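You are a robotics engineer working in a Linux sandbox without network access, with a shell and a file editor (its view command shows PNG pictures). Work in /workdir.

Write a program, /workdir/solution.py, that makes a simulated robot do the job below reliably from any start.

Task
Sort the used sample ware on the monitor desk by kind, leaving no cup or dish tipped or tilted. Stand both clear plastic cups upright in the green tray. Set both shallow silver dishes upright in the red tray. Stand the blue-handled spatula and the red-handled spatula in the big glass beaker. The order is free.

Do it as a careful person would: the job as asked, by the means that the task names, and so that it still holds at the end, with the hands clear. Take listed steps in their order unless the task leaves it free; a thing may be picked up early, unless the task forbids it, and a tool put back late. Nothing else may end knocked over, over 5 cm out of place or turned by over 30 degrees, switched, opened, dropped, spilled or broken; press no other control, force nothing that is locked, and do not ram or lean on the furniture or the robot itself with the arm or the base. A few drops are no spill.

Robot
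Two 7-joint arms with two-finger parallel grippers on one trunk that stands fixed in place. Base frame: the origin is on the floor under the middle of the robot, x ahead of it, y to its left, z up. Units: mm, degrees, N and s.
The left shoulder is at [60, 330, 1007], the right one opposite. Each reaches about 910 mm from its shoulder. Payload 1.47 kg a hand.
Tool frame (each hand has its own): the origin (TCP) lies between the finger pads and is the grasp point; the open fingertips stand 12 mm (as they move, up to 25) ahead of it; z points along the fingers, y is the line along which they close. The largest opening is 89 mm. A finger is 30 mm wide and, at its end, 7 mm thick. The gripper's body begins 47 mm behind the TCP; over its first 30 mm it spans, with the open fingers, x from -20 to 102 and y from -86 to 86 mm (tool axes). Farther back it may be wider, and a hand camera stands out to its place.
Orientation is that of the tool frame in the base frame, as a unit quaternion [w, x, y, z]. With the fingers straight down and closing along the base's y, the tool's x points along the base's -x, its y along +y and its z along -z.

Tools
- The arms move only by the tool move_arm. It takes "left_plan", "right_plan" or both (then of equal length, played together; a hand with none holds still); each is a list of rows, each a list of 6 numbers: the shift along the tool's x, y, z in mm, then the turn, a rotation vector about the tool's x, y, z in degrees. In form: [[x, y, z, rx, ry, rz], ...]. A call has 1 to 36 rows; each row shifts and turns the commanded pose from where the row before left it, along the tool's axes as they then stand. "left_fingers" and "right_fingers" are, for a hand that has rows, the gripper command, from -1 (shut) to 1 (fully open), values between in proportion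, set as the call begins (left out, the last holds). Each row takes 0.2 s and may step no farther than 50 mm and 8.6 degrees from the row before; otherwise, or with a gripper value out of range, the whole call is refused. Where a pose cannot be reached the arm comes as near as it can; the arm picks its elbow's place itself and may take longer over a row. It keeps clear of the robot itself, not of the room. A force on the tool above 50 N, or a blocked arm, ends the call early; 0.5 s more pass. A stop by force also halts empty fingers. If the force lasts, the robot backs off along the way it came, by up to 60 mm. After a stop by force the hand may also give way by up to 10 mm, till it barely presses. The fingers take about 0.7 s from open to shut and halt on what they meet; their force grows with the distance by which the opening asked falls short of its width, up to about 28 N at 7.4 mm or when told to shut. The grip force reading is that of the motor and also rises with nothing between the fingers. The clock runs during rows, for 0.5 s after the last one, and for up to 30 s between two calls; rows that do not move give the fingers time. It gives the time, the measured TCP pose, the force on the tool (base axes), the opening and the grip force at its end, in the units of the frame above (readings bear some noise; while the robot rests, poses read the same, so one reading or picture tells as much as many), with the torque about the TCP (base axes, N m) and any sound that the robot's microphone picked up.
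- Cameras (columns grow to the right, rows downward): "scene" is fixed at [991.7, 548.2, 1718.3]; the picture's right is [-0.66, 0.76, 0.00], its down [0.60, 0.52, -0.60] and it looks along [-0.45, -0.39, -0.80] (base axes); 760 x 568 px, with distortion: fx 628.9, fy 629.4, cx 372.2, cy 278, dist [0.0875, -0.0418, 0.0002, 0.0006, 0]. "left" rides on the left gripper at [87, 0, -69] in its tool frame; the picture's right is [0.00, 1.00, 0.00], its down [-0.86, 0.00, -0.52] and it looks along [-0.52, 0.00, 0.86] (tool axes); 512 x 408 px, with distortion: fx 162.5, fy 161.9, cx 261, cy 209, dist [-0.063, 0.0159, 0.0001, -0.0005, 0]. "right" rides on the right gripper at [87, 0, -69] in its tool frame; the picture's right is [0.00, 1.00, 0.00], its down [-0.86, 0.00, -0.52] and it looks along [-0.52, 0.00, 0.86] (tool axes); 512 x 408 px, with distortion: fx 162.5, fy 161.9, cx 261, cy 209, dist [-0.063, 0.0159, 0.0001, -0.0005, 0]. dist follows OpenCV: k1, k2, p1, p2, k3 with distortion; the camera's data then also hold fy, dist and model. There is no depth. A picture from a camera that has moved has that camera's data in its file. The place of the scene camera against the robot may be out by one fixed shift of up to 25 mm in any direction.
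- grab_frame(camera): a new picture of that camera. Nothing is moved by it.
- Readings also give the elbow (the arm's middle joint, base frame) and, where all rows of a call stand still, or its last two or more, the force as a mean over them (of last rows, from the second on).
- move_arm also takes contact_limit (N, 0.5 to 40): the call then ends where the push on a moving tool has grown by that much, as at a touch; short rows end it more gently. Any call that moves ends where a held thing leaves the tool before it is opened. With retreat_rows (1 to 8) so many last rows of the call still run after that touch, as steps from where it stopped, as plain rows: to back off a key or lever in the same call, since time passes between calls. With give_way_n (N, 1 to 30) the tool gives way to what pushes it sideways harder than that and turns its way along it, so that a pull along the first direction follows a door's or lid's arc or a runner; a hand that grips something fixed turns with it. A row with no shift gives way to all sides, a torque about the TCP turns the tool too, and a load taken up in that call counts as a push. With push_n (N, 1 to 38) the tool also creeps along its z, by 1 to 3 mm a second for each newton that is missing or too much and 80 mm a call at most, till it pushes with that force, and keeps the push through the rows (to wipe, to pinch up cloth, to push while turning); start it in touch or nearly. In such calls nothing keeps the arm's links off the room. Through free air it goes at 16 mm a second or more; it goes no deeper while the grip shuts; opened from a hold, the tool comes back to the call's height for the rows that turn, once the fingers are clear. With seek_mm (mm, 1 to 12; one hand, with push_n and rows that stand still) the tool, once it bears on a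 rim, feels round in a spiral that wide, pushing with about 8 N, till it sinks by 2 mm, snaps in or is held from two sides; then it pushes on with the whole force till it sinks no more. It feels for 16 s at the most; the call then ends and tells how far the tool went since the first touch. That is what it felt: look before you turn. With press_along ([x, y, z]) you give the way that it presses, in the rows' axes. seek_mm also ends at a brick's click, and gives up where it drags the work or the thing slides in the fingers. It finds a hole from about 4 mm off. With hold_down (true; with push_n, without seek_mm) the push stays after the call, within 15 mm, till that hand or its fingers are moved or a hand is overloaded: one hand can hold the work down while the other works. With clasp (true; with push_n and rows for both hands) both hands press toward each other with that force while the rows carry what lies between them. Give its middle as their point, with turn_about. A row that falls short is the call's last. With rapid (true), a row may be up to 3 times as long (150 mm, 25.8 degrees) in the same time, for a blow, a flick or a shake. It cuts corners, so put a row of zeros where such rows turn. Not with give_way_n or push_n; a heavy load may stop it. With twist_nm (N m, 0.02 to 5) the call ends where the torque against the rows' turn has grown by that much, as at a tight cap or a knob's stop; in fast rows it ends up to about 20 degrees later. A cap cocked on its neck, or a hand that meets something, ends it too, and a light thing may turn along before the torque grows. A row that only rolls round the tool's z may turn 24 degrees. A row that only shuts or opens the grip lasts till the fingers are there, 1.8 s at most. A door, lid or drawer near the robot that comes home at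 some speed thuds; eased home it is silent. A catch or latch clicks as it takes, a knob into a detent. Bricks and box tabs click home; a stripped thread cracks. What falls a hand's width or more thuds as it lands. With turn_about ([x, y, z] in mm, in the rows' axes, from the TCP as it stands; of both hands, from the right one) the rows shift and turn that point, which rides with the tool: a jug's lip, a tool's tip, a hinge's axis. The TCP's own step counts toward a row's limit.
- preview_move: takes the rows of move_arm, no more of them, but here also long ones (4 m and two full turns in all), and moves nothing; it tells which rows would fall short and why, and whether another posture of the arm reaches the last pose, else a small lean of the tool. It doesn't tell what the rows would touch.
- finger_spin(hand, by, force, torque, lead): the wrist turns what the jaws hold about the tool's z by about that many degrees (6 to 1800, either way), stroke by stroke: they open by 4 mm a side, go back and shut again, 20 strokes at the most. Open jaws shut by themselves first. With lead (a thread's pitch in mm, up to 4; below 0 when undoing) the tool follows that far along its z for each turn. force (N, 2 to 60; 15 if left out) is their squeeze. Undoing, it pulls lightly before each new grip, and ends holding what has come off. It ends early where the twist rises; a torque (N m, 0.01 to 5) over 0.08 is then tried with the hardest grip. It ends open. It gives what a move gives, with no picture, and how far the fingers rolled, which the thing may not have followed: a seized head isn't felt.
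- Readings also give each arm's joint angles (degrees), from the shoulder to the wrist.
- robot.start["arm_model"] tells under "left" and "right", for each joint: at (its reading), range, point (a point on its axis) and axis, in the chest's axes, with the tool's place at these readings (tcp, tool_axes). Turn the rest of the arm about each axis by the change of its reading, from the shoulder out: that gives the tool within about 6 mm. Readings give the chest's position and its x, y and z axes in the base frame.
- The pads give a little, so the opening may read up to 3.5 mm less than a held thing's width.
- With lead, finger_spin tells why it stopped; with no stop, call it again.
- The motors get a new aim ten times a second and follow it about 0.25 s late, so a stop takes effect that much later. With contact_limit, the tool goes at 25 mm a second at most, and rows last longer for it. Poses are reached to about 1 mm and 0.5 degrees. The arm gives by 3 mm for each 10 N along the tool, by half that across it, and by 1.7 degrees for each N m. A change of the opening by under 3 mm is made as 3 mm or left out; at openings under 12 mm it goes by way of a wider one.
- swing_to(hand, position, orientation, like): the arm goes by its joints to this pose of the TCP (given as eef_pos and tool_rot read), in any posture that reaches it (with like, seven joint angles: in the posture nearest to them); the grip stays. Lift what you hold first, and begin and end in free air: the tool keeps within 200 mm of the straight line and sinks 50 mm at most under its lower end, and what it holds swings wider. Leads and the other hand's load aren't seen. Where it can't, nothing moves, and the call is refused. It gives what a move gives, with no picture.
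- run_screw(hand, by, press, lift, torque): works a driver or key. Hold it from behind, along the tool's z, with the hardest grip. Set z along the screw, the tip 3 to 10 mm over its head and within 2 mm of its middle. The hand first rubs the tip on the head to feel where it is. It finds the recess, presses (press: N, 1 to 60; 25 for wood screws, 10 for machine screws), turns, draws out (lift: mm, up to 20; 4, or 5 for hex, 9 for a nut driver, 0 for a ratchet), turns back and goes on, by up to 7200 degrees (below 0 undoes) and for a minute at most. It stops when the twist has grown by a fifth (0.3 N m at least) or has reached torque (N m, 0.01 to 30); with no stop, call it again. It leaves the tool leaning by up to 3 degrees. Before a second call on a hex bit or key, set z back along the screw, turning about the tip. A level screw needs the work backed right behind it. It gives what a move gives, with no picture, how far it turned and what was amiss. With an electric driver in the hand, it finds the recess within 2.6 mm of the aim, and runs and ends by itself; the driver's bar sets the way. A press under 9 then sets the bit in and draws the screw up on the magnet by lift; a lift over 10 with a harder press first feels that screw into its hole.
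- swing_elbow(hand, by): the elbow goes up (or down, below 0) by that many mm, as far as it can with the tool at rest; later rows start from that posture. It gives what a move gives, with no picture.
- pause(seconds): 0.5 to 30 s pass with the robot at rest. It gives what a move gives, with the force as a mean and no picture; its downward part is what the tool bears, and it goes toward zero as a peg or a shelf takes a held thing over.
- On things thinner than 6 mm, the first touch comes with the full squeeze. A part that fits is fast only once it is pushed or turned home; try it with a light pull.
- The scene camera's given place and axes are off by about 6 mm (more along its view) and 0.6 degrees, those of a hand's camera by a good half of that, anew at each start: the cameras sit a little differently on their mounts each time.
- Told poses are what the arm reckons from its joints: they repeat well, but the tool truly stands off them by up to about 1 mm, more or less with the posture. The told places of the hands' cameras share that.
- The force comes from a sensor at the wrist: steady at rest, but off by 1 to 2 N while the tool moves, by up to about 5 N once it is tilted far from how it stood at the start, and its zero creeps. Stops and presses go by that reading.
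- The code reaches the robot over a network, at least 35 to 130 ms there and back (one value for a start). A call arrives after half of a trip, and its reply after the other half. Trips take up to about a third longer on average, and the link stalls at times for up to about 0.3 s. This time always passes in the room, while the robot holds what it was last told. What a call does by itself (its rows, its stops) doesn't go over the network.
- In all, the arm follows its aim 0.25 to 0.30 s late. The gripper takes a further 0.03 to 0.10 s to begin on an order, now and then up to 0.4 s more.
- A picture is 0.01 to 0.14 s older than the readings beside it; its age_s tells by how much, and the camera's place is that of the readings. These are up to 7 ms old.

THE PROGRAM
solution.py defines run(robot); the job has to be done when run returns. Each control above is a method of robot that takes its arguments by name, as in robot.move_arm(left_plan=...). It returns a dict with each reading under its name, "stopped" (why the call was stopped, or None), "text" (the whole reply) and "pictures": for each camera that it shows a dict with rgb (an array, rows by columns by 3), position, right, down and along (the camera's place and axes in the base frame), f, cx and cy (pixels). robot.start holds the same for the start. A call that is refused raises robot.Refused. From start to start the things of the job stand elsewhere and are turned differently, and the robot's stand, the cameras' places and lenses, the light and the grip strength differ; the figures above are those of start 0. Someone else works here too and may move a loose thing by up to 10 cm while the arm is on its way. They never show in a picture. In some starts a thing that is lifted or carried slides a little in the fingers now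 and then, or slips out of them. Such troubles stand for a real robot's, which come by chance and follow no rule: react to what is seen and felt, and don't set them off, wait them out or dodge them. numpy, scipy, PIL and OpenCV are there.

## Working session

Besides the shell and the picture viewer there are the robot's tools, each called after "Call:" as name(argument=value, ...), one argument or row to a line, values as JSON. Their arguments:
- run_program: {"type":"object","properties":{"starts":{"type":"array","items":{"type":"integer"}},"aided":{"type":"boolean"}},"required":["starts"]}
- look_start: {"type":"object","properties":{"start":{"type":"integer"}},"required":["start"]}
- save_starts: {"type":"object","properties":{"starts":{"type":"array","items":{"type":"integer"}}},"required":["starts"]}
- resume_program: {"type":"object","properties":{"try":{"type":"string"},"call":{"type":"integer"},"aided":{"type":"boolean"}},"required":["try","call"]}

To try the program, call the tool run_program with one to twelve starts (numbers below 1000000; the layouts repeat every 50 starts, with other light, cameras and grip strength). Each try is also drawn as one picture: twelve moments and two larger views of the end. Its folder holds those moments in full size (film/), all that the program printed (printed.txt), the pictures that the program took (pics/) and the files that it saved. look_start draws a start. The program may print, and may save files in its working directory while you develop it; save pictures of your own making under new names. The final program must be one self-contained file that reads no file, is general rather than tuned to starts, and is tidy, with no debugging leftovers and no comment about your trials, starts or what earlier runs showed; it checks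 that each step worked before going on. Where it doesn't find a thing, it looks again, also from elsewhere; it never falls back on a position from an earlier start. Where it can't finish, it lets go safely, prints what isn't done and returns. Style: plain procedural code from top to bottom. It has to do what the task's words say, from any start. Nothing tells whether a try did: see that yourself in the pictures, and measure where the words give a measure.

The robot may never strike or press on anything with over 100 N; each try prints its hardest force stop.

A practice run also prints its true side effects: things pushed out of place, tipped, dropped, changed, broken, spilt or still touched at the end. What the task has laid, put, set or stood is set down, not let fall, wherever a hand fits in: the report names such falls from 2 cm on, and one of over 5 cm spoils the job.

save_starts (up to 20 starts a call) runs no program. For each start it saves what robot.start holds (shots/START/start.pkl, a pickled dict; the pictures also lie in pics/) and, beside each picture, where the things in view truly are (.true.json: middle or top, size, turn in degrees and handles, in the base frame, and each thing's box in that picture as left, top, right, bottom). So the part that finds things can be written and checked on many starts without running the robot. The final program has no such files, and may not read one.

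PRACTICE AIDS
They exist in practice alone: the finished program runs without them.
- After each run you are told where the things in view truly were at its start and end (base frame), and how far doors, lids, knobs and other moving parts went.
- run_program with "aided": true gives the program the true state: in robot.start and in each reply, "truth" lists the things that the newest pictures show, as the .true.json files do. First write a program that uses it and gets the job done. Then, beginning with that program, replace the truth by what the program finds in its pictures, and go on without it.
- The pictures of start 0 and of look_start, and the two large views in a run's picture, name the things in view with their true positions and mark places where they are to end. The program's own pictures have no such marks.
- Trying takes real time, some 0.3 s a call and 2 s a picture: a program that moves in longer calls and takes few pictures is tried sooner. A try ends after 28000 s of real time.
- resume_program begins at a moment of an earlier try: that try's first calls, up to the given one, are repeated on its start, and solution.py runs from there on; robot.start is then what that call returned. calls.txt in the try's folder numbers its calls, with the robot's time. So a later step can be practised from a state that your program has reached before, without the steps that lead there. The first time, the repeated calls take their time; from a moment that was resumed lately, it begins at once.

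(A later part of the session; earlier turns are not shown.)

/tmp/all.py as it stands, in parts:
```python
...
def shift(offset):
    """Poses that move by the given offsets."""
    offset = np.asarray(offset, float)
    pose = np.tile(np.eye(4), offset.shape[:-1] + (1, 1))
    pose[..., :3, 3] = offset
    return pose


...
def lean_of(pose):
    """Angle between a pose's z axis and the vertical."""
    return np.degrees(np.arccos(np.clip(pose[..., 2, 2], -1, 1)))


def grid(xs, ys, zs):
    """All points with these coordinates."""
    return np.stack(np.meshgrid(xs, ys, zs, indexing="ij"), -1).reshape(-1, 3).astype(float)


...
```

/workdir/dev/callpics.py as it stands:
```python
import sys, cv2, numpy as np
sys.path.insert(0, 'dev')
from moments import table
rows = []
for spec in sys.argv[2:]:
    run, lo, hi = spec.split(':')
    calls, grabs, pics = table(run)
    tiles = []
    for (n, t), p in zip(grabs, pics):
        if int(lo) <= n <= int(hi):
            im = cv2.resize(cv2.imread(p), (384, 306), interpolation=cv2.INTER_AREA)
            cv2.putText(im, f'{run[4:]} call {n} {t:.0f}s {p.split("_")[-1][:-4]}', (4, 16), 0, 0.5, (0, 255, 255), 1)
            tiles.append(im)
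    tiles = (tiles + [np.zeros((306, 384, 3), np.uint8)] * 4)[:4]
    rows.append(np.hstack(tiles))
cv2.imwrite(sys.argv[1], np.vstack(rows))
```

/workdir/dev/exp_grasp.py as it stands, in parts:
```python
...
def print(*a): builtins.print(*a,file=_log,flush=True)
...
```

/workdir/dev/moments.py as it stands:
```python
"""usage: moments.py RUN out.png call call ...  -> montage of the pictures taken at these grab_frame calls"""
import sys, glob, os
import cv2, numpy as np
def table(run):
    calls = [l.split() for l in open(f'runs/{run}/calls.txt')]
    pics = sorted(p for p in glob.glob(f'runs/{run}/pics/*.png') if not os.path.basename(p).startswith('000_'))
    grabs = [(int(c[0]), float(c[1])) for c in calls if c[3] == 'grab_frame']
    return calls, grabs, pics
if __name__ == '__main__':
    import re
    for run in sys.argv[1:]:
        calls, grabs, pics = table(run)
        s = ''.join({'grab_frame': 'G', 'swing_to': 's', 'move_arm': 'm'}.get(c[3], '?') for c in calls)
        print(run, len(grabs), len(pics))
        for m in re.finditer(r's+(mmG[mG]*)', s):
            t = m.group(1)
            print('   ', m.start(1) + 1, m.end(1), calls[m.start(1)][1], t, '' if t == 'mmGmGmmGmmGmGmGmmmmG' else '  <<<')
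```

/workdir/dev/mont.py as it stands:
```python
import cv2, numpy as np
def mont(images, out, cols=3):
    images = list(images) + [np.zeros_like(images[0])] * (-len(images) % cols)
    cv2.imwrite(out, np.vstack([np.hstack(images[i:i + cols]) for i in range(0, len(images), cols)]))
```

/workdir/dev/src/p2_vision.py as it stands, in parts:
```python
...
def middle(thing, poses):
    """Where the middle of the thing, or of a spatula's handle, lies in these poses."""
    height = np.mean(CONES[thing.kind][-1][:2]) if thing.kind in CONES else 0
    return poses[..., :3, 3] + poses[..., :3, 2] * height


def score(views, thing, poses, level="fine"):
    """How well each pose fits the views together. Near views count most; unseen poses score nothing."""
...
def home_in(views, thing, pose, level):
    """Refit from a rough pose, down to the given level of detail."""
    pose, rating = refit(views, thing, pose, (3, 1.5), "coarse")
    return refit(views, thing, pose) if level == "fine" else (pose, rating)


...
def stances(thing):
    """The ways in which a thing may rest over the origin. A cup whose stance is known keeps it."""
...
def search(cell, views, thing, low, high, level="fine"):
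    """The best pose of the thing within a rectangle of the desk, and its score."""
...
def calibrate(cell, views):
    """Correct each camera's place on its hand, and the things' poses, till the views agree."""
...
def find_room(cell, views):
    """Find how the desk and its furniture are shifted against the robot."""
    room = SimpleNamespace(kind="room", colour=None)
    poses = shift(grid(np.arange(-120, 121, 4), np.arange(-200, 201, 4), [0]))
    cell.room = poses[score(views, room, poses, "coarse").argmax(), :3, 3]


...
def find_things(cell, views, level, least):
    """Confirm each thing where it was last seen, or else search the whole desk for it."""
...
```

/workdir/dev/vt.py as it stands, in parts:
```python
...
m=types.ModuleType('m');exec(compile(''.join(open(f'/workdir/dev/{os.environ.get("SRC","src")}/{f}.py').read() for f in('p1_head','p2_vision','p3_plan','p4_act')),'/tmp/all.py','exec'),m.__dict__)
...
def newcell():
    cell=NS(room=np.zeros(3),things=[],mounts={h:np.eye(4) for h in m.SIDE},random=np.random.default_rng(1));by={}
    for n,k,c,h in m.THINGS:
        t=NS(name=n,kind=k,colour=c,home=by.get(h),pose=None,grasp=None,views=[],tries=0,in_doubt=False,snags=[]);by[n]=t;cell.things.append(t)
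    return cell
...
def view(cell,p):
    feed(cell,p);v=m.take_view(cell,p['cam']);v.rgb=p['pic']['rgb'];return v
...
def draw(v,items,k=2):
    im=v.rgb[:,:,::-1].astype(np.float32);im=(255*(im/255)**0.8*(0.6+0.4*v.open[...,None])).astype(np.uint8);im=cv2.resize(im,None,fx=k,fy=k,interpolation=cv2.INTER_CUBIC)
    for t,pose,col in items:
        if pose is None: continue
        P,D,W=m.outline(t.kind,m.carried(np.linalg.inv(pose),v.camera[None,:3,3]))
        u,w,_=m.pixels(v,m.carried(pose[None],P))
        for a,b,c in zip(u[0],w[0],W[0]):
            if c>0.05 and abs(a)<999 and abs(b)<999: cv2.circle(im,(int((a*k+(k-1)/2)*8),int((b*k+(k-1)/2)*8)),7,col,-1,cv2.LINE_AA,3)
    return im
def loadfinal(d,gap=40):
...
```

Call:
run_program(
  starts=[530,500,501,502,503,504,505,506,507,508,509,510],
)

```text
start 530: the program ran to its end; ended at 381 s after 188 calls; force stops 0; side effects: none; picture: runs/032_start530/film.png
truly, at the start (base frame, mm): tall sample cup middle [588.0, 53.0, 828.0], turned -46.0 degrees; passed tray top [549.0, 530.0, 788.0], turned -80.0 degrees; sample cup middle [621.0, 166.0, 821.0], turned -69.0 degrees; weighing dish middle [520.0, 150.0, 793.0], turned -90.0 degrees; rejected tray top [622.0, -310.0, 788.0], turned -100.0 degrees; weighing dish middle [710.0, -130.0, 793.0], turned -90.0 degrees; lab spatula middle [557.0, -2.0, 791.0], turned -175.0 degrees; mixing beaker middle [683.0, 312.0, 831.0], turned 28.0 degrees; lab spatula middle [529.0, -93.0, 791.0], turned -139.0 degrees
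truly, at the end (base frame, mm): tall sample cup middle [552.0, 569.0, 831.0], turned 26.0 degrees; passed tray top [549.0, 530.0, 788.0], turned -80.0 degrees; sample cup middle [553.0, 494.0, 824.0], turned 36.0 degrees; weighing dish middle [639.0, -268.0, 795.0], turned -168.0 degrees; rejected tray top [622.0, -310.0, 788.0], turned -101.0 degrees; weighing dish middle [630.0, -357.0, 795.0], turned -141.0 degrees; lab spatula middle [693.0, 320.0, 856.0], turned -119.0 degrees; mixing beaker middle [683.0, 312.0, 831.0], turned 28.0 degrees; lab spatula middle [679.0, 323.0, 856.0], turned -104.0 degrees; passed tray middle [549.0, 530.0, 796.0], turned -80.0 degrees; melt flow tester start button middle [569.0, -692.0, 847.0], slid to -0.0 (shut 0.0, open 4.0); melt flow tester heat button middle [569.0, -726.0, 847.0], slid to -0.0 (shut 0.0, open 4.0); melt flow tester purge button middle [569.0, -760.0, 847.0], slid to -0.0 (shut 0.0, open 4.0)
truly, parts that move: die plug knob slides from 0 (shut) to 35 (open) mm: 0 at the start, 0 to 0 on the way, 0 at the end; melt flow tester start button slides from 0 (shut) to 4 (open) mm: -0 at the start, -0 to -0 on the way, -0 at the end; melt flow tester heat button slides from 0 (shut) to 4 (open) mm: -0 at the start, -0 to -0 on the way, -0 at the end; melt flow tester purge button slides from 0 (shut) to 4 (open) mm: -0 at the start, -0 to -0 on the way, -0 at the end; computer power button slides from 0 (shut) to 4 (open) mm: -0 at the start, -0 to -0 on the way, -0 at the end; melt flow tester cut button slides from 0 (shut) to 4 (open) mm: -0 at the start, -0 to -0 on the way, -0 at the end; melt flow tester power switch turns from 0 (shut) to 24 (open) degrees: -0 at the start, -0 to -0 on the way, -0 at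 the end; near chair seat turns from 0 (shut) to 360 (open) degrees: -0 at the start, -0 to -0 on the way, -0 at the end
All the ware is sorted.

start 500: the program ran to its end; ended at 529 s after 235 calls; force stops 0; side effects: none; picture: runs/032_start500/film.png
truly, at the start (base frame, mm): tall sample cup middle [673.0, 30.0, 828.0], turned 77.0 degrees; passed tray top [626.0, 530.0, 788.0], turned 72.0 degrees; sample cup middle [638.0, 222.0, 821.0], turned -39.0 degrees; weighing dish middle [520.0, 150.0, 793.0], turned -90.0 degrees; rejected tray top [547.0, -336.0, 788.0], turned -74.0 degrees; weighing dish middle [710.0, -130.0, 793.0], turned -90.0 degrees; lab spatula middle [539.0, -32.0, 791.0], turned -97.0 degrees; mixing beaker middle [517.0, 305.0, 831.0], turned -37.0 degrees; lab spatula middle [604.0, -15.0, 791.0], turned 103.0 degrees; die plug knob middle [713.0, -644.0, 1052.0], slid to 0.0 (shut 0.0, open 35.0); melt flow tester start button middle [569.0, -692.0, 847.0], slid to -0.0 (shut 0.0, open 4.0); melt flow tester heat button middle [569.0, -726.0, 847.0], slid to -0.0 (shut 0.0, open 4.0); melt flow tester purge button middle [569.0, -760.0, 847.0], slid to -0.0 (shut 0.0, open 4.0); melt flow tester cut button middle [569.0, -794.0, 847.0], slid to -0.0 (shut 0.0, open 4.0); rejected tray middle [547.0, -336.0, 796.0], turned -74.0 degrees
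truly, at the end (base frame, mm): tall sample cup middle [648.0, 564.0, 831.0], turned 152.0 degrees; passed tray top [626.0, 530.0, 788.0], turned 72.0 degrees; sample cup middle [611.0, 495.0, 824.0], turned 37.0 degrees; weighing dish middle [524.0, -295.0, 795.0], turned -30.0 degrees; rejected tray top [547.0, -336.0, 788.0], turned -74.0 degrees; weighing dish middle [574.0, -374.0, 795.0], turned -91.0 degrees; lab spatula middle [513.0, 315.0, 855.0], turned -88.0 degrees; mixing beaker middle [517.0, 305.0, 831.0], turned -37.0 degrees; lab spatula middle [527.0, 315.0, 857.0], turned -102.0 degrees; melt flow tester start button middle [569.0, -692.0, 847.0], slid to -0.0 (shut 0.0, open 4.0); melt flow tester heat button middle [569.0, -726.0, 847.0], slid to -0.0 (shut 0.0, open 4.0); melt flow tester purge button middle [569.0, -760.0, 847.0], slid to -0.0 (shut 0.0, open 4.0)
truly, parts that move: die plug knob slides from 0 (shut) to 35 (open) mm: 0 at the start, 0 to 0 on the way, 0 at the end; melt flow tester start button slides from 0 (shut) to 4 (open) mm: -0 at the start, -0 to -0 on the way, -0 at the end; melt flow tester heat button slides from 0 (shut) to 4 (open) mm: -0 at the start, -0 to -0 on the way, -0 at the end; melt flow tester purge button slides from 0 (shut) to 4 (open) mm: -0 at the start, -0 to -0 on the way, -0 at the end; melt flow tester cut button slides from 0 (shut) to 4 (open) mm: -0 at the start, -0 to -0 on the way, -0 at the end; computer power button slides from 0 (shut) to 4 (open) mm: -0 at the start, -0 to -0 on the way, -0 at the end; melt flow tester power switch turns from 0 (shut) to 24 (open) degrees: -0 at the start, -0 to -0 on the way, -0 at the end; near chair seat turns from 0 (shut) to 360 (open) degrees: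 -0 at the start, -0 to -0 on the way, -0 at the end
All the ware is sorted.

start 501: the program ran to its end; ended at 347 s after 186 calls; force stops 0; side effects: none; picture: runs/032_start501/film.png
truly, at the start (base frame, mm): tall sample cup middle [607.0, -31.0, 828.0], turned -85.0 degrees; passed tray top [678.0, 356.0, 788.0], turned -133.0 degrees; sample cup middle [614.0, 43.0, 821.0], turned 3.0 degrees; weighing dish middle [520.0, 50.0, 793.0], turned -90.0 degrees; rejected tray top [526.0, -411.0, 788.0], turned -47.0 degrees; weighing dish middle [710.0, -230.0, 793.0], turned -90.0 degrees; lab spatula middle [516.0, -220.0, 791.0], turned -28.0 degrees; mixing beaker middle [748.0, 10.0, 831.0], turned 156.0 degrees; lab spatula middle [504.0, -105.0, 791.0], turned 148.0 degrees; passed tray middle [678.0, 356.0, 796.0], turned -133.0 degrees
truly, at the end (base frame, mm): tall sample cup middle [690.0, 392.0, 831.0], turned -56.0 degrees; passed tray top [678.0, 356.0, 788.0], turned -133.0 degrees; sample cup middle [657.0, 322.0, 824.0], turned 94.0 degrees; weighing dish middle [508.0, -366.0, 795.0], turned -89.0 degrees; rejected tray top [526.0, -411.0, 788.0], turned -47.0 degrees; weighing dish middle [547.0, -450.0, 795.0], turned -151.0 degrees; lab spatula middle [756.0, 18.0, 855.0], turned -113.0 degrees; mixing beaker middle [748.0, 10.0, 831.0], turned 156.0 degrees; lab spatula middle [757.0, 4.0, 855.0], turned 171.0 degrees; rejected tray middle [526.0, -411.0, 796.0], turned -47.0 degrees
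truly, parts that move: die plug knob slides from 0 (shut) to 35 (open) mm: 0 at the start, 0 to 0 on the way, 0 at the end; computer power button slides from 0 (shut) to 4 (open) mm: -0 at the start, -0 to -0 on the way, -0 at the end; melt flow tester start button slides from 0 (shut) to 4 (open) mm: -0 at the start, -0 to -0 on the way, -0 at the end; melt flow tester heat button slides from 0 (shut) to 4 (open) mm: -0 at the start, -0 to -0 on the way, -0 at the end; near chair seat turns from 0 (shut) to 360 (open) degrees: -0 at the start, -0 to -0 on the way, -0 at the end; left desk outlet switch turns from 0 (shut) to 24 (open) degrees: 24 at the start, 24 to 24 on the way, 24 at the end
All the ware is sorted.

start 502: the program ran to its end; ended at 451 s after 224 calls; force stops 0; side effects: none; picture: runs/032_start502/film.png
truly, at the start (base frame, mm): tall sample cup middle [592.0, 47.0, 828.0], turned 70.0 degrees; passed tray top [634.0, 415.0, 788.0], turned -179.0 degrees; sample cup middle [612.0, 202.0, 821.0], turned 152.0 degrees; weighing dish middle [481.0, 190.0, 793.0], turned 176.0 degrees; rejected tray top [500.0, -356.0, 788.0], turned -85.0 degrees; weighing dish middle [710.0, -130.0, 793.0], turned -90.0 degrees; lab spatula middle [530.0, 30.0, 791.0], turned -90.0 degrees; mixing beaker middle [767.0, 45.0, 831.0], turned -87.0 degrees; lab spatula middle [637.0, -29.0, 791.0], turned -164.0 degrees; rejected tray middle [500.0, -356.0, 796.0], turned -85.0 degrees
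truly, at the end (base frame, mm): tall sample cup middle [674.0, 407.0, 831.0], turned 70.0 degrees; passed tray top [634.0, 415.0, 788.0], turned -179.0 degrees; sample cup middle [596.0, 419.0, 824.0], turned 107.0 degrees; weighing dish middle [485.0, -312.0, 795.0], turned -140.0 degrees; rejected tray top [500.0, -356.0, 788.0], turned -85.0 degrees; weighing dish middle [519.0, -399.0, 795.0], turned -135.0 degrees; lab spatula middle [777.0, 49.0, 854.0], turned -141.0 degrees; mixing beaker middle [767.0, 45.0, 831.0], turned -87.0 degrees; lab spatula middle [774.0, 36.0, 856.0], turned 155.0 degrees; melt flow tester start button middle [569.0, -692.0, 847.0], slid to -0.0 (shut 0.0, open 4.0); rejected tray middle [500.0, -356.0, 796.0], turned -85.0 degrees; melt flow tester heat button middle [569.0, -726.0, 847.0], slid to -0.0 (shut 0.0, open 4.0); melt flow tester purge button middle [569.0, -760.0, 847.0], slid to -0.0 (shut 0.0, open 4.0)
truly, parts that move: die plug knob slides from 0 (shut) to 35 (open) mm: 0 at the start, 0 to 0 on the way, 0 at the end; melt flow tester start button slides from 0 (shut) to 4 (open) mm: -0 at the start, -0 to -0 on the way, -0 at the end; melt flow tester heat button slides from 0 (shut) to 4 (open) mm: -0 at the start, -0 to -0 on the way, -0 at the end; melt flow tester purge button slides from 0 (shut) to 4 (open) mm: -0 at the start, -0 to -0 on the way, -0 at the end; computer power button slides from 0 (shut) to 4 (open) mm: -0 at the start, -0 to -0 on the way, -0 at the end; melt flow tester cut button slides from 0 (shut) to 4 (open) mm: -0 at the start, -0 to -0 on the way, -0 at the end; melt flow tester power switch turns from 0 (shut) to 24 (open) degrees: -0 at the start, -0 to -0 on the way, -0 at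 the end; near chair seat turns from 0 (shut) to 360 (open) degrees: -0 at the start, -0 to -0 on the way, -0 at the end
All the ware is sorted.

start 503: the program ran to its end; ended at 526 s after 281 calls; force stops 0; side effects: none; picture: runs/032_start503/film.png
truly, at the start (base frame, mm): tall sample cup middle [674.0, 53.0, 828.0], turned -166.0 degrees; passed tray top [620.0, 504.0, 788.0], turned -15.0 degrees; sample cup middle [662.0, 225.0, 821.0], turned -132.0 degrees; weighing dish middle [501.0, 177.0, 793.0], turned 5.0 degrees; rejected tray top [517.0, -292.0, 788.0], turned -95.0 degrees; weighing dish middle [710.0, -130.0, 793.0], turned -90.0 degrees; lab spatula middle [568.0, -78.0, 791.0], turned -178.0 degrees; mixing beaker middle [756.0, 187.0, 831.0], turned 96.0 degrees; lab spatula middle [587.0, 86.0, 791.0], turned 104.0 degrees; rejected tray middle [517.0, -292.0, 796.0], turned -95.0 degrees
truly, at the end (base frame, mm): tall sample cup middle [586.0, 523.0, 831.0], turned -144.0 degrees; passed tray top [620.0, 504.0, 788.0], turned -15.0 degrees; sample cup middle [656.0, 489.0, 824.0], turned -133.0 degrees; weighing dish middle [512.0, -249.0, 795.0], turned 10.0 degrees; rejected tray top [517.0, -292.0, 788.0], turned -95.0 degrees; weighing dish middle [509.0, -343.0, 795.0], turned -114.0 degrees; lab spatula middle [764.0, 194.0, 856.0], turned -162.0 degrees; mixing beaker middle [756.0, 187.0, 831.0], turned 96.0 degrees; lab spatula middle [765.0, 180.0, 855.0], turned 133.0 degrees; melt flow tester start button middle [569.0, -692.0, 847.0], slid to -0.0 (shut 0.0, open 4.0); melt flow tester heat button middle [569.0, -726.0, 847.0], slid to -0.0 (shut 0.0, open 4.0); melt flow tester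 purge button middle [569.0, -760.0, 847.0], slid to -0.0 (shut 0.0, open 4.0)
truly, parts that move: die plug knob slides from 0 (shut) to 35 (open) mm: 0 at the start, 0 to 0 on the way, 0 at the end; melt flow tester start button slides from 0 (shut) to 4 (open) mm: -0 at the start, -0 to -0 on the way, -0 at the end; melt flow tester heat button slides from 0 (shut) to 4 (open) mm: -0 at the start, -0 to -0 on the way, -0 at the end; melt flow tester purge button slides from 0 (shut) to 4 (open) mm: -0 at the start, -0 to -0 on the way, -0 at the end; computer power button slides from 0 (shut) to 4 (open) mm: -0 at the start, -0 to -0 on the way, -0 at the end; melt flow tester cut button slides from 0 (shut) to 4 (open) mm: -0 at the start, -0 to -0 on the way, -0 at the end; melt flow tester power switch turns from 0 (shut) to 24 (open) degrees: -0 at the start, -0 to -0 on the way, -0 at the end; near chair seat turns from 0 (shut) to 360 (open) degrees: -0 at the start, -0 to -0 on the way, -0 at the end
All the ware is sorted.

start 504: the program ran to its end; ended at 435 s after 231 calls; force stops 0; side effects: none; picture: runs/032_start504/film.png
truly, at the start (base frame, mm): tall sample cup middle [626.0, -75.0, 828.0], turned 173.0 degrees; passed tray top [588.0, 415.0, 788.0], turned 147.0 degrees; sample cup middle [629.0, 87.0, 821.0], turned -154.0 degrees; weighing dish middle [526.0, 62.0, 793.0], turned -2.0 degrees; rejected tray top [653.0, -399.0, 788.0], turned -162.0 degrees; weighing dish middle [710.0, -230.0, 793.0], turned -90.0 degrees; lab spatula middle [518.0, -54.0, 791.0], turned -26.0 degrees; mixing beaker middle [740.0, 233.0, 831.0], turned 134.0 degrees; lab spatula middle [530.0, -150.0, 791.0], turned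 0.0 degrees
truly, at the end (base frame, mm): tall sample cup middle [561.0, 444.0, 831.0], turned 142.0 degrees; passed tray top [588.0, 415.0, 788.0], turned 147.0 degrees; sample cup middle [614.0, 387.0, 824.0], turned 175.0 degrees; weighing dish middle [615.0, -427.0, 795.0], turned -77.0 degrees; rejected tray top [653.0, -399.0, 788.0], turned -162.0 degrees; weighing dish middle [702.0, -401.0, 795.0], turned -110.0 degrees; lab spatula middle [742.0, 243.0, 855.0], turned -131.0 degrees; mixing beaker middle [740.0, 233.0, 831.0], turned 134.0 degrees; lab spatula middle [752.0, 234.0, 856.0], turned -141.0 degrees; die plug knob middle [712.0, -744.0, 1052.0], slid to 0.0 (shut 0.0, open 35.0); passed tray middle [588.0, 415.0, 796.0], turned 147.0 degrees
truly, parts that move: die plug knob slides from 0 (shut) to 35 (open) mm: 0 at the start, 0 to 0 on the way, 0 at the end; computer power button slides from 0 (shut) to 4 (open) mm: -0 at the start, -0 to -0 on the way, -0 at the end; melt flow tester start button slides from 0 (shut) to 4 (open) mm: -0 at the start, -0 to -0 on the way, -0 at the end; melt flow tester heat button slides from 0 (shut) to 4 (open) mm: -0 at the start, -0 to -0 on the way, -0 at the end; near chair seat turns from 0 (shut) to 360 (open) degrees: -0 at the start, -0 to -0 on the way, -0 at the end; far chair seat turns from 0 (shut) to 360 (open) degrees: -0 at the start, -0 to -0 on the way, -0 at the end; right desk outlet switch turns from 0 (shut) to 24 (open) degrees: 24 at the start, 24 to 24 on the way, 24 at the end
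All the ware is sorted.

start 505: the program ran to its end; ended at 692 s after 359 calls; force stops 0; side effects: none; picture: runs/032_start505/film.png
truly, at the start (base frame, mm): tall sample cup middle [636.0, 43.0, 828.0], turned 23.0 degrees; passed tray top [581.0, 458.0, 788.0], turned -139.0 degrees; sample cup middle [674.0, 176.0, 821.0], turned 1.0 degrees; weighing dish middle [525.0, 211.0, 793.0], turned 90.0 degrees; rejected tray top [585.0, -369.0, 788.0], turned -179.0 degrees; weighing dish middle [710.0, -130.0, 793.0], turned -90.0 degrees; lab spatula middle [528.0, 5.0, 791.0], turned 52.0 degrees; mixing beaker middle [777.0, 381.0, 831.0], turned -98.0 degrees; lab spatula middle [524.0, -129.0, 791.0], turned 39.0 degrees
truly, at the end (base frame, mm): tall sample cup middle [595.0, 493.0, 831.0], turned 23.0 degrees; passed tray top [581.0, 458.0, 788.0], turned -139.0 degrees; sample cup middle [558.0, 425.0, 824.0], turned 75.0 degrees; weighing dish middle [635.0, -385.0, 795.0], turned -30.0 degrees; rejected tray top [585.0, -369.0, 788.0], turned -179.0 degrees; weighing dish middle [542.0, -385.0, 795.0], turned 31.0 degrees; lab spatula middle [790.0, 388.0, 857.0], turned -115.0 degrees; mixing beaker middle [777.0, 381.0, 831.0], turned -98.0 degrees; lab spatula middle [776.0, 392.0, 855.0], turned -110.0 degrees; melt flow tester start button middle [569.0, -692.0, 847.0], slid to -0.0 (shut 0.0, open 4.0); melt flow tester heat button middle [569.0, -726.0, 847.0], slid to -0.0 (shut 0.0, open 4.0); passed tray middle [581.0, 458.0, 796.0], turned -139.0 degrees; melt flow tester purge button middle [569.0, -760.0, 847.0], slid to -0.0 (shut 0.0, open 4.0)
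truly, parts that move: die plug knob slides from 0 (shut) to 35 (open) mm: 0 at the start, 0 to 0 on the way, 0 at the end; melt flow tester start button slides from 0 (shut) to 4 (open) mm: -0 at the start, -0 to -0 on the way, -0 at the end; melt flow tester heat button slides from 0 (shut) to 4 (open) mm: -0 at the start, -0 to -0 on the way, -0 at the end; melt flow tester purge button slides from 0 (shut) to 4 (open) mm: -0 at the start, -0 to -0 on the way, -0 at the end; computer power button slides from 0 (shut) to 4 (open) mm: -0 at the start, -0 to -0 on the way, -0 at the end; melt flow tester cut button slides from 0 (shut) to 4 (open) mm: -0 at the start, -0 to -0 on the way, -0 at the end; melt flow tester power switch turns from 0 (shut) to 24 (open) degrees: -0 at the start, -0 to -0 on the way, -0 at the end; near chair seat turns from 0 (shut) to 360 (open) degrees: -0 at the start, -0 to -0 on the way, -0 at the end
All the ware is sorted.

start 506: the program ran to its end; ended at 468 s after 215 calls; force stops 0; side effects: none; picture: runs/032_start506/film.png
truly, at the start (base frame, mm): tall sample cup middle [554.0, -36.0, 828.0], turned 18.0 degrees; passed tray top [529.0, 380.0, 788.0], turned 98.0 degrees; sample cup middle [673.0, 76.0, 821.0], turned -62.0 degrees; weighing dish middle [520.0, 150.0, 793.0], turned -90.0 degrees; rejected tray top [598.0, -367.0, 788.0], turned -75.0 degrees; weighing dish middle [710.0, -130.0, 793.0], turned -90.0 degrees; lab spatula middle [529.0, 50.0, 791.0], turned -165.0 degrees; mixing beaker middle [743.0, 380.0, 831.0], turned -18.0 degrees; lab spatula middle [539.0, -119.0, 791.0], turned 157.0 degrees; passed tray middle [529.0, 380.0, 796.0], turned 98.0 degrees
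truly, at the end (base frame, mm): tall sample cup middle [533.0, 419.0, 831.0], turned 3.0 degrees; passed tray top [529.0, 380.0, 788.0], turned 98.0 degrees; sample cup middle [529.0, 342.0, 824.0], turned -123.0 degrees; weighing dish middle [575.0, -326.0, 795.0], turned 14.0 degrees; rejected tray top [598.0, -367.0, 788.0], turned -75.0 degrees; weighing dish middle [628.0, -406.0, 795.0], turned -120.0 degrees; lab spatula middle [743.0, 391.0, 855.0], turned -108.0 degrees; mixing beaker middle [743.0, 380.0, 831.0], turned -18.0 degrees; lab spatula middle [756.0, 386.0, 857.0], turned -123.0 degrees; melt flow tester start button middle [569.0, -692.0, 847.0], slid to -0.0 (shut 0.0, open 4.0); passed tray middle [529.0, 380.0, 796.0], turned 98.0 degrees; melt flow tester heat button middle [569.0, -726.0, 847.0], slid to -0.0 (shut 0.0, open 4.0); melt flow tester purge button middle [569.0, -760.0, 847.0], slid to -0.0 (shut 0.0, open 4.0)
truly, parts that move: die plug knob slides from 0 (shut) to 35 (open) mm: 0 at the start, 0 to 0 on the way, 0 at the end; melt flow tester start button slides from 0 (shut) to 4 (open) mm: -0 at the start, -0 to -0 on the way, -0 at the end; melt flow tester heat button slides from 0 (shut) to 4 (open) mm: -0 at the start, -0 to -0 on the way, -0 at the end; melt flow tester purge button slides from 0 (shut) to 4 (open) mm: -0 at the start, -0 to -0 on the way, -0 at the end; computer power button slides from 0 (shut) to 4 (open) mm: -0 at the start, -0 to -0 on the way, -0 at the end; melt flow tester cut button slides from 0 (shut) to 4 (open) mm: -0 at the start, -0 to -0 on the way, -0 at the end; melt flow tester power switch turns from 0 (shut) to 24 (open) degrees: -0 at the start, -0 to -0 on the way, -0 at the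 end; near chair seat turns from 0 (shut) to 360 (open) degrees: -0 at the start, -0 to -0 on the way, -0 at the end
All the ware is sorted.

start 507: the program ran to its end; ended at 365 s after 192 calls; force stops 0; side effects: none; picture: runs/032_start507/film.png
truly, at the start (base frame, mm): tall sample cup middle [673.0, 10.0, 828.0], turned -90.0 degrees; passed tray top [547.0, 382.0, 788.0], turned 177.0 degrees; sample cup middle [655.0, 158.0, 821.0], turned -70.0 degrees; weighing dish middle [564.0, 210.0, 793.0], turned -4.0 degrees; rejected tray top [666.0, -310.0, 788.0], turned 86.0 degrees; weighing dish middle [710.0, -130.0, 793.0], turned -90.0 degrees; lab spatula middle [549.0, 34.0, 791.0], turned 176.0 degrees; mixing beaker middle [715.0, 348.0, 831.0], turned -166.0 degrees; lab spatula middle [540.0, -79.0, 791.0], turned 33.0 degrees; passed tray middle [547.0, 382.0, 796.0], turned 177.0 degrees
truly, at the end (base frame, mm): tall sample cup middle [505.0, 374.0, 831.0], turned -106.0 degrees; passed tray top [547.0, 382.0, 788.0], turned 177.0 degrees; sample cup middle [582.0, 383.0, 824.0], turned -54.0 degrees; weighing dish middle [679.0, -355.0, 795.0], turned -110.0 degrees; rejected tray top [666.0, -310.0, 788.0], turned 86.0 degrees; weighing dish middle [678.0, -262.0, 795.0], turned -16.0 degrees; lab spatula middle [728.0, 353.0, 857.0], turned -123.0 degrees; mixing beaker middle [715.0, 348.0, 831.0], turned -166.0 degrees; lab spatula middle [715.0, 359.0, 855.0], turned -109.0 degrees; melt flow tester start button middle [569.0, -692.0, 847.0], slid to -0.0 (shut 0.0, open 4.0); melt flow tester heat button middle [569.0, -726.0, 847.0], slid to -0.0 (shut 0.0, open 4.0); passed tray middle [547.0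, 382.0, 796.0], turned 177.0 degrees
truly, parts that move: die plug knob slides from 0 (shut) to 35 (open) mm: 0 at the start, 0 to 0 on the way, 0 at the end; melt flow tester start button slides from 0 (shut) to 4 (open) mm: -0 at the start, -0 to -0 on the way, -0 at the end; melt flow tester heat button slides from 0 (shut) to 4 (open) mm: -0 at the start, -0 to -0 on the way, -0 at the end; melt flow tester purge button slides from 0 (shut) to 4 (open) mm: -0 at the start, -0 to -0 on the way, -0 at the end; computer power button slides from 0 (shut) to 4 (open) mm: -0 at the start, -0 to -0 on the way, -0 at the end; melt flow tester cut button slides from 0 (shut) to 4 (open) mm: -0 at the start, -0 to -0 on the way, -0 at the end; melt flow tester power switch turns from 0 (shut) to 24 (open) degrees: -0 at the start, -0 to -0 on the way, -0 at the end; near chair seat turns from 0 (shut) to 360 (open) degrees: -0 at the start, -0 to -0 on the way, -0 at the end
All the ware is sorted.

start 508: the program ran to its end; ended at 970 s after 509 calls; force stops 0; side effects: cup spare tipped; picture: runs/032_start508/film.png
truly, at the start (base frame, mm): tall sample cup middle [663.0, 126.0, 828.0], turned 91.0 degrees; passed tray top [570.0, 548.0, 788.0], turned 164.0 degrees; sample cup middle [674.0, 192.0, 821.0], turned 58.0 degrees; weighing dish middle [520.0, 150.0, 793.0], turned -90.0 degrees; rejected tray top [663.0, -372.0, 788.0], turned -90.0 degrees; weighing dish middle [710.0, -130.0, 793.0], turned -90.0 degrees; lab spatula middle [530.0, 30.0, 791.0], turned -90.0 degrees; mixing beaker middle [770.0, 268.0, 831.0], turned -66.0 degrees; lab spatula middle [458.0, -104.0, 791.0], turned 100.0 degrees
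truly, at the end (base frame, mm): tall sample cup middle [608.0, 547.0, 831.0], turned 151.0 degrees; passed tray top [570.0, 548.0, 788.0], turned 163.0 degrees; sample cup middle [456.0, 361.0, 806.0], turned -93.0 degrees; weighing dish middle [673.0, -322.0, 795.0], turned -166.0 degrees; rejected tray top [663.0, -372.0, 788.0], turned -90.0 degrees; weighing dish middle [682.0, -415.0, 795.0], turned -128.0 degrees; lab spatula middle [781.0, 270.0, 856.0], turned -139.0 degrees; mixing beaker middle [770.0, 268.0, 831.0], turned -66.0 degrees; lab spatula middle [772.0, 280.0, 856.0], turned -128.0 degrees; melt flow tester start button middle [569.0, -692.0, 847.0], slid to -0.0 (shut 0.0, open 4.0); passed tray middle [570.0, 548.0, 796.0], turned 163.0 degrees; melt flow tester heat button middle [569.0, -726.0, 847.0], slid to -0.0 (shut 0.0, open 4.0); melt flow tester purge button middle [569.0, -760.0, 847.0], slid to -0.0 (shut 0.0, open 4.0)
truly, parts that move: die plug knob slides from 0 (shut) to 35 (open) mm: 0 at the start, 0 to 0 on the way, 0 at the end; melt flow tester start button slides from 0 (shut) to 4 (open) mm: -0 at the start, -0 to -0 on the way, -0 at the end; melt flow tester heat button slides from 0 (shut) to 4 (open) mm: -0 at the start, -0 to -0 on the way, -0 at the end; melt flow tester purge button slides from 0 (shut) to 4 (open) mm: -0 at the start, -0 to -0 on the way, -0 at the end; computer power button slides from 0 (shut) to 4 (open) mm: -0 at the start, -0 to -0 on the way, -0 at the end; melt flow tester cut button slides from 0 (shut) to 4 (open) mm: -0 at the start, -0 to -0 on the way, -0 at the end; melt flow tester power switch turns from 0 (shut) to 24 (open) degrees: -0 at the start, -0 to -0 on the way, -0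 at the end; far chair seat turns from 0 (shut) to 360 (open) degrees: -0 at the start, -0 to -0 on the way, -0 at the end
Not done: short cup

start 509: the program ran to its end; ended at 364 s after 190 calls; force stops 0; side effects: none; picture: runs/032_start509/film.png
truly, at the start (base frame, mm): tall sample cup middle [601.0, -72.0, 828.0], turned -61.0 degrees; passed tray top [620.0, 384.0, 788.0], turned -16.0 degrees; sample cup middle [679.0, 24.0, 821.0], turned -30.0 degrees; weighing dish middle [520.0, 100.0, 793.0], turned -90.0 degrees; rejected tray top [499.0, -361.0, 788.0], turned 85.0 degrees; weighing dish middle [710.0, -180.0, 793.0], turned -90.0 degrees; lab spatula middle [541.0, -212.0, 791.0], turned -4.0 degrees; mixing beaker middle [480.0, 199.0, 831.0], turned -94.0 degrees; lab spatula middle [486.0, -93.0, 791.0], turned -102.0 degrees; rejected tray middle [499.0, -361.0, 796.0], turned 85.0 degrees
truly, at the end (base frame, mm): tall sample cup middle [584.0, 405.0, 831.0], turned -61.0 degrees; passed tray top [620.0, 384.0, 788.0], turned -16.0 degrees; sample cup middle [656.0, 372.0, 824.0], turned -30.0 degrees; weighing dish middle [492.0, -313.0, 795.0], turned -14.0 degrees; rejected tray top [499.0, -361.0, 788.0], turned 85.0 degrees; weighing dish middle [512.0, -407.0, 795.0], turned -105.0 degrees; lab spatula middle [475.0, 211.0, 857.0], turned -92.0 degrees; mixing beaker middle [480.0, 199.0, 831.0], turned -94.0 degrees; lab spatula middle [488.0, 207.0, 855.0], turned -113.0 degrees; rejected tray middle [499.0, -361.0, 796.0], turned 85.0 degrees; melt flow tester start button middle [569.0, -742.0, 847.0], slid to -0.0 (shut 0.0, open 4.0)
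truly, parts that move: die plug knob slides from 0 (shut) to 35 (open) mm: 0 at the start, 0 to 0 on the way, 0 at the end; melt flow tester start button slides from 0 (shut) to 4 (open) mm: -0 at the start, -0 to -0 on the way, -0 at the end; computer power button slides from 0 (shut) to 4 (open) mm: -0 at the start, -0 to -0 on the way, -0 at the end; melt flow tester heat button slides from 0 (shut) to 4 (open) mm: -0 at the start, -0 to -0 on the way, -0 at the end; melt flow tester purge button slides from 0 (shut) to 4 (open) mm: -0 at the start, -0 to -0 on the way, -0 at the end; melt flow tester cut button slides from 0 (shut) to 4 (open) mm: -0 at the start, -0 to -0 on the way, -0 at the end; near chair seat turns from 0 (shut) to 360 (open) degrees: -0 at the start, -0 to -0 on the way, -0 at the end
All the ware is sorted.

start 510: the program ran to its end; ended at 457 s after 245 calls; force stops 0; side effects: none; picture: runs/032_start510/film.png
truly, at the start (base frame, mm): tall sample cup middle [678.0, -134.0, 828.0], turned 11.0 degrees; passed tray top [636.0, 397.0, 788.0], turned -107.0 degrees; sample cup middle [625.0, 65.0, 821.0], turned -150.0 degrees; weighing dish middle [520.0, 50.0, 793.0], turned -90.0 degrees; rejected tray top [627.0, -384.0, 788.0], turned 165.0 degrees; weighing dish middle [710.0, -230.0, 793.0], turned -90.0 degrees; lab spatula middle [532.0, -36.0, 791.0], turned 11.0 degrees; mixing beaker middle [690.0, 205.0, 831.0], turned -150.0 degrees; lab spatula middle [558.0, -126.0, 791.0], turned -147.0 degrees
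truly, at the end (base frame, mm): tall sample cup middle [659.0, 432.0, 831.0], turned 26.0 degrees; passed tray top [636.0, 397.0, 788.0], turned -107.0 degrees; sample cup middle [621.0, 366.0, 824.0], turned -82.0 degrees; weighing dish middle [584.0, -357.0, 795.0], turned -134.0 degrees; rejected tray top [627.0, -384.0, 788.0], turned 165.0 degrees; weighing dish middle [667.0, -409.0, 795.0], turned -74.0 degrees; lab spatula middle [692.0, 216.0, 856.0], turned -129.0 degrees; mixing beaker middle [690.0, 205.0, 831.0], turned -150.0 degrees; lab spatula middle [703.0, 207.0, 856.0], turned -142.0 degrees; die plug knob middle [712.0, -744.0, 1052.0], slid to 0.0 (shut 0.0, open 35.0)
truly, parts that move: die plug knob slides from 0 (shut) to 35 (open) mm: 0 at the start, 0 to 0 on the way, 0 at the end; melt flow tester start button slides from 0 (shut) to 4 (open) mm: -0 at the start, -0 to -0 on the way, -0 at the end; melt flow tester heat button slides from 0 (shut) to 4 (open) mm: -0 at the start, -0 to -0 on the way, -0 at the end; computer power button slides from 0 (shut) to 4 (open) mm: -0 at the start, -0 to -0 on the way, -0 at the end; near chair seat turns from 0 (shut) to 360 (open) degrees: -0 at the start, -0 to -0 on the way, -0 at the end
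All the ware is sorted.
```

View /workdir/runs/032_start508/film.png

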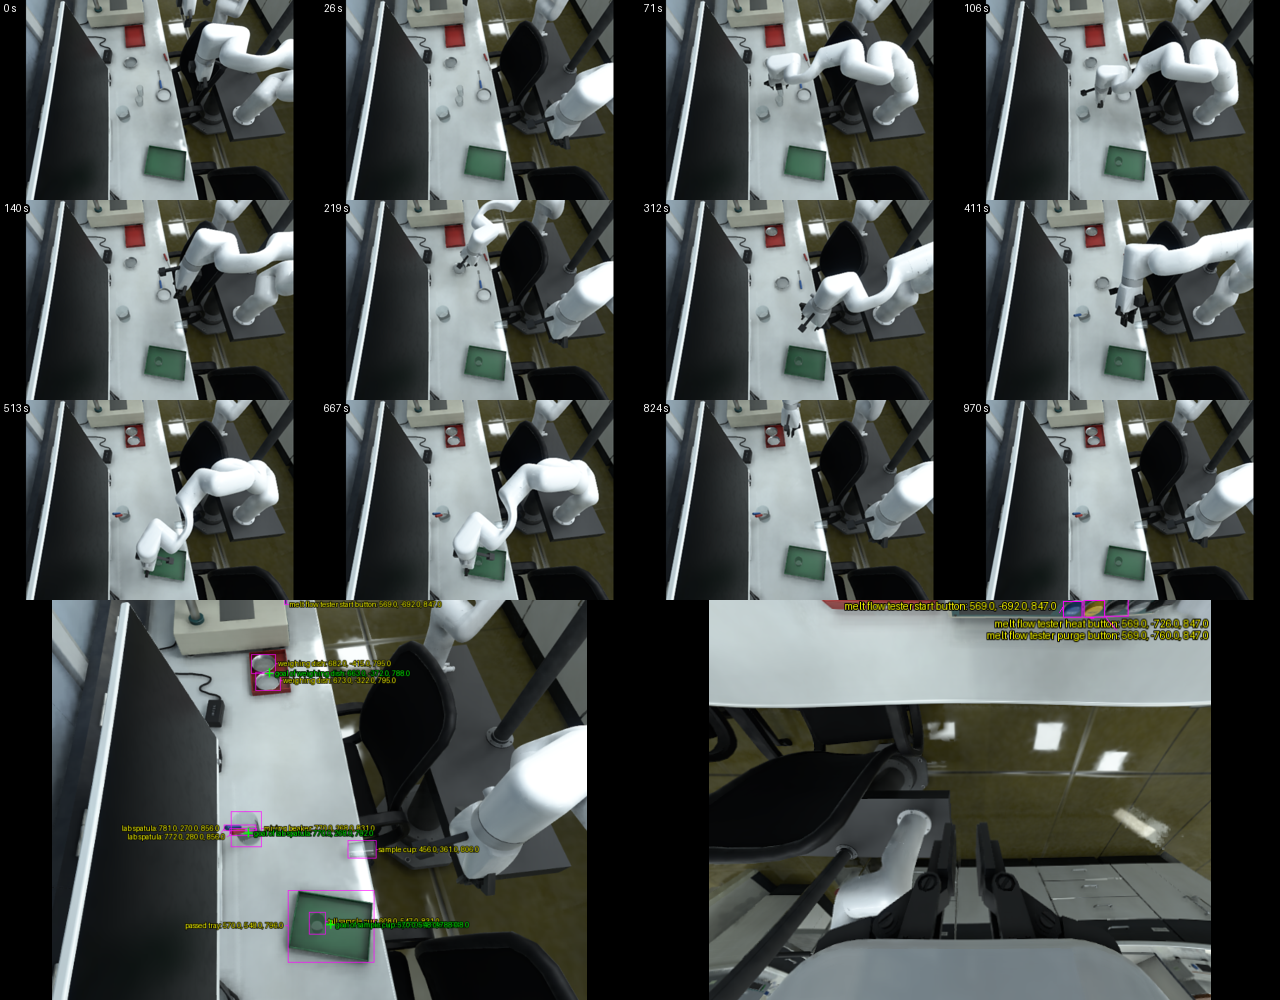

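```bash
cd /workdir; cat > /tmp/v7.py <<'E'
import sys;sys.path.insert(0,'/workdir/dev')
from vt import *
P=loadfinal('032_start508',40);cell=newcell();V=[view(cell,p) for p in P[:8]]
m.find_room(cell,V);m.find_things(cell,V,'coarse',m.SEEN);m.calibrate(cell,V);m.find_things(cell,V,'fine',m.SEEN)
tall,short=cell.things[3:5];tall.pose=m.shift([608,547,788]);short.pose=None
pickle.dump((cell.room,cell.mounts,[t.pose for t in cell.things]),open('/tmp/c508.pkl','wb'))
flat=m.stances(short)[-1]
for lo,hi in ((65,90),(135,165),(251,279),(293,321)):
    Q=[p for p in P if lo<=p['call']<=hi];V=[view(cell,p) for p in Q]
    ps=(m.shift(m.grid(np.arange(440,480,4),np.arange(345,380,4),[785]))[:,None]@flat).reshape(-1,4,4);r=m.score(V,short,ps,'coarse')
    q,f=m.home_in(V,short,ps[r.argmax()],'fine');print(lo,len(V),'true coarse %.2f fine %.2f'%(r.max(),f),m.middle(short,q),q[:3,2],[round(float(m.score([v],short,q[None])[0]),2) for v in V])
    g,f=m.search(cell,V,short,np.array([470,450,0]),np.array([680,640,0]));print('   tray phantom %.2f'%f,m.middle(short,g),m.lean_of(g),[round(float(m.score([v],short,g[None])[0]),2) for v in V],flush=True)
    if lo==251: mont([draw(V[i],[(short,q,(0,0,255)),(short,g,(0,255,255))],1)[:318] for i in range(6)],'/tmp/m4.png',3)
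E
sed -i 's/0.6+0.4\*v.open\[...,None\]/0.6+0.4*np.pad(v.open\/v.open.max(),((0,408-len(v.open)),(0,0)))[...,None]/' dev/vt.py
(OMP_NUM_THREADS=1 timeout 300 python3 /tmp/v7.py) & python3 dev/callpics.py /tmp/c1.png 032_start508:55:64 032_start508:242:250 032_start508:281:292; wait
```

```text
65 10 true coarse 0.24 fine 0.25 [452.6 361.4 806.6] [ 1.  -0.2  0.1] [0.37, 0.11, 0.21, 0.18, 0.15, 0.0, 0.0, 0.0, 0.0, 0.15]
   tray phantom 0.41 [627.1 543.9 814.4] 72.0 [0.36, 0.45, 0.04, 0.0, 0.17, 0.0, 0.0, 0.0, 0.0, 0.0]
135 10 true coarse 0.26 fine 0.27 [452.6 361.  806.6] [ 1.  -0.2  0.1] [0.35, 0.11, 0.28, 0.18, 0.15, 0.0, 0.0, 0.0, 0.0, 0.14]
   tray phantom 0.45 [628.5 546.3 814.4] 72.0 [0.42, 0.46, -0.03, 0.0, 0.12, 0.0, 0.0, 0.0, 0.0, 0.0]
251 10 true coarse 0.24 fine 0.26 [452.4 361.4 806.6] [ 1.  -0.2  0.1] [0.38, 0.08, 0.23, 0.2, 0.16, 0.0, 0.0, 0.0, 0.0, 0.14]
   tray phantom 0.43 [625.9 540.9 814.4] 72.0 [0.39, 0.44, 0.12, 0.0, 0.19, 0.0, 0.0, 0.0, 0.0, 0.0]
293 10 true coarse 0.24 fine 0.24 [452.4 361.  806.6] [ 1.  -0.2  0.1] [0.33, 0.04, 0.22, 0.2, 0.15, 0.0, 0.0, 0.0, 0.0, 0.14]
   tray phantom 0.44 [627.9 546.7 814.4] 72.0 [0.44, 0.42, -0.03, 0.0, 0.14, 0.0, 0.0, 0.0, 0.0, 0.0]
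```

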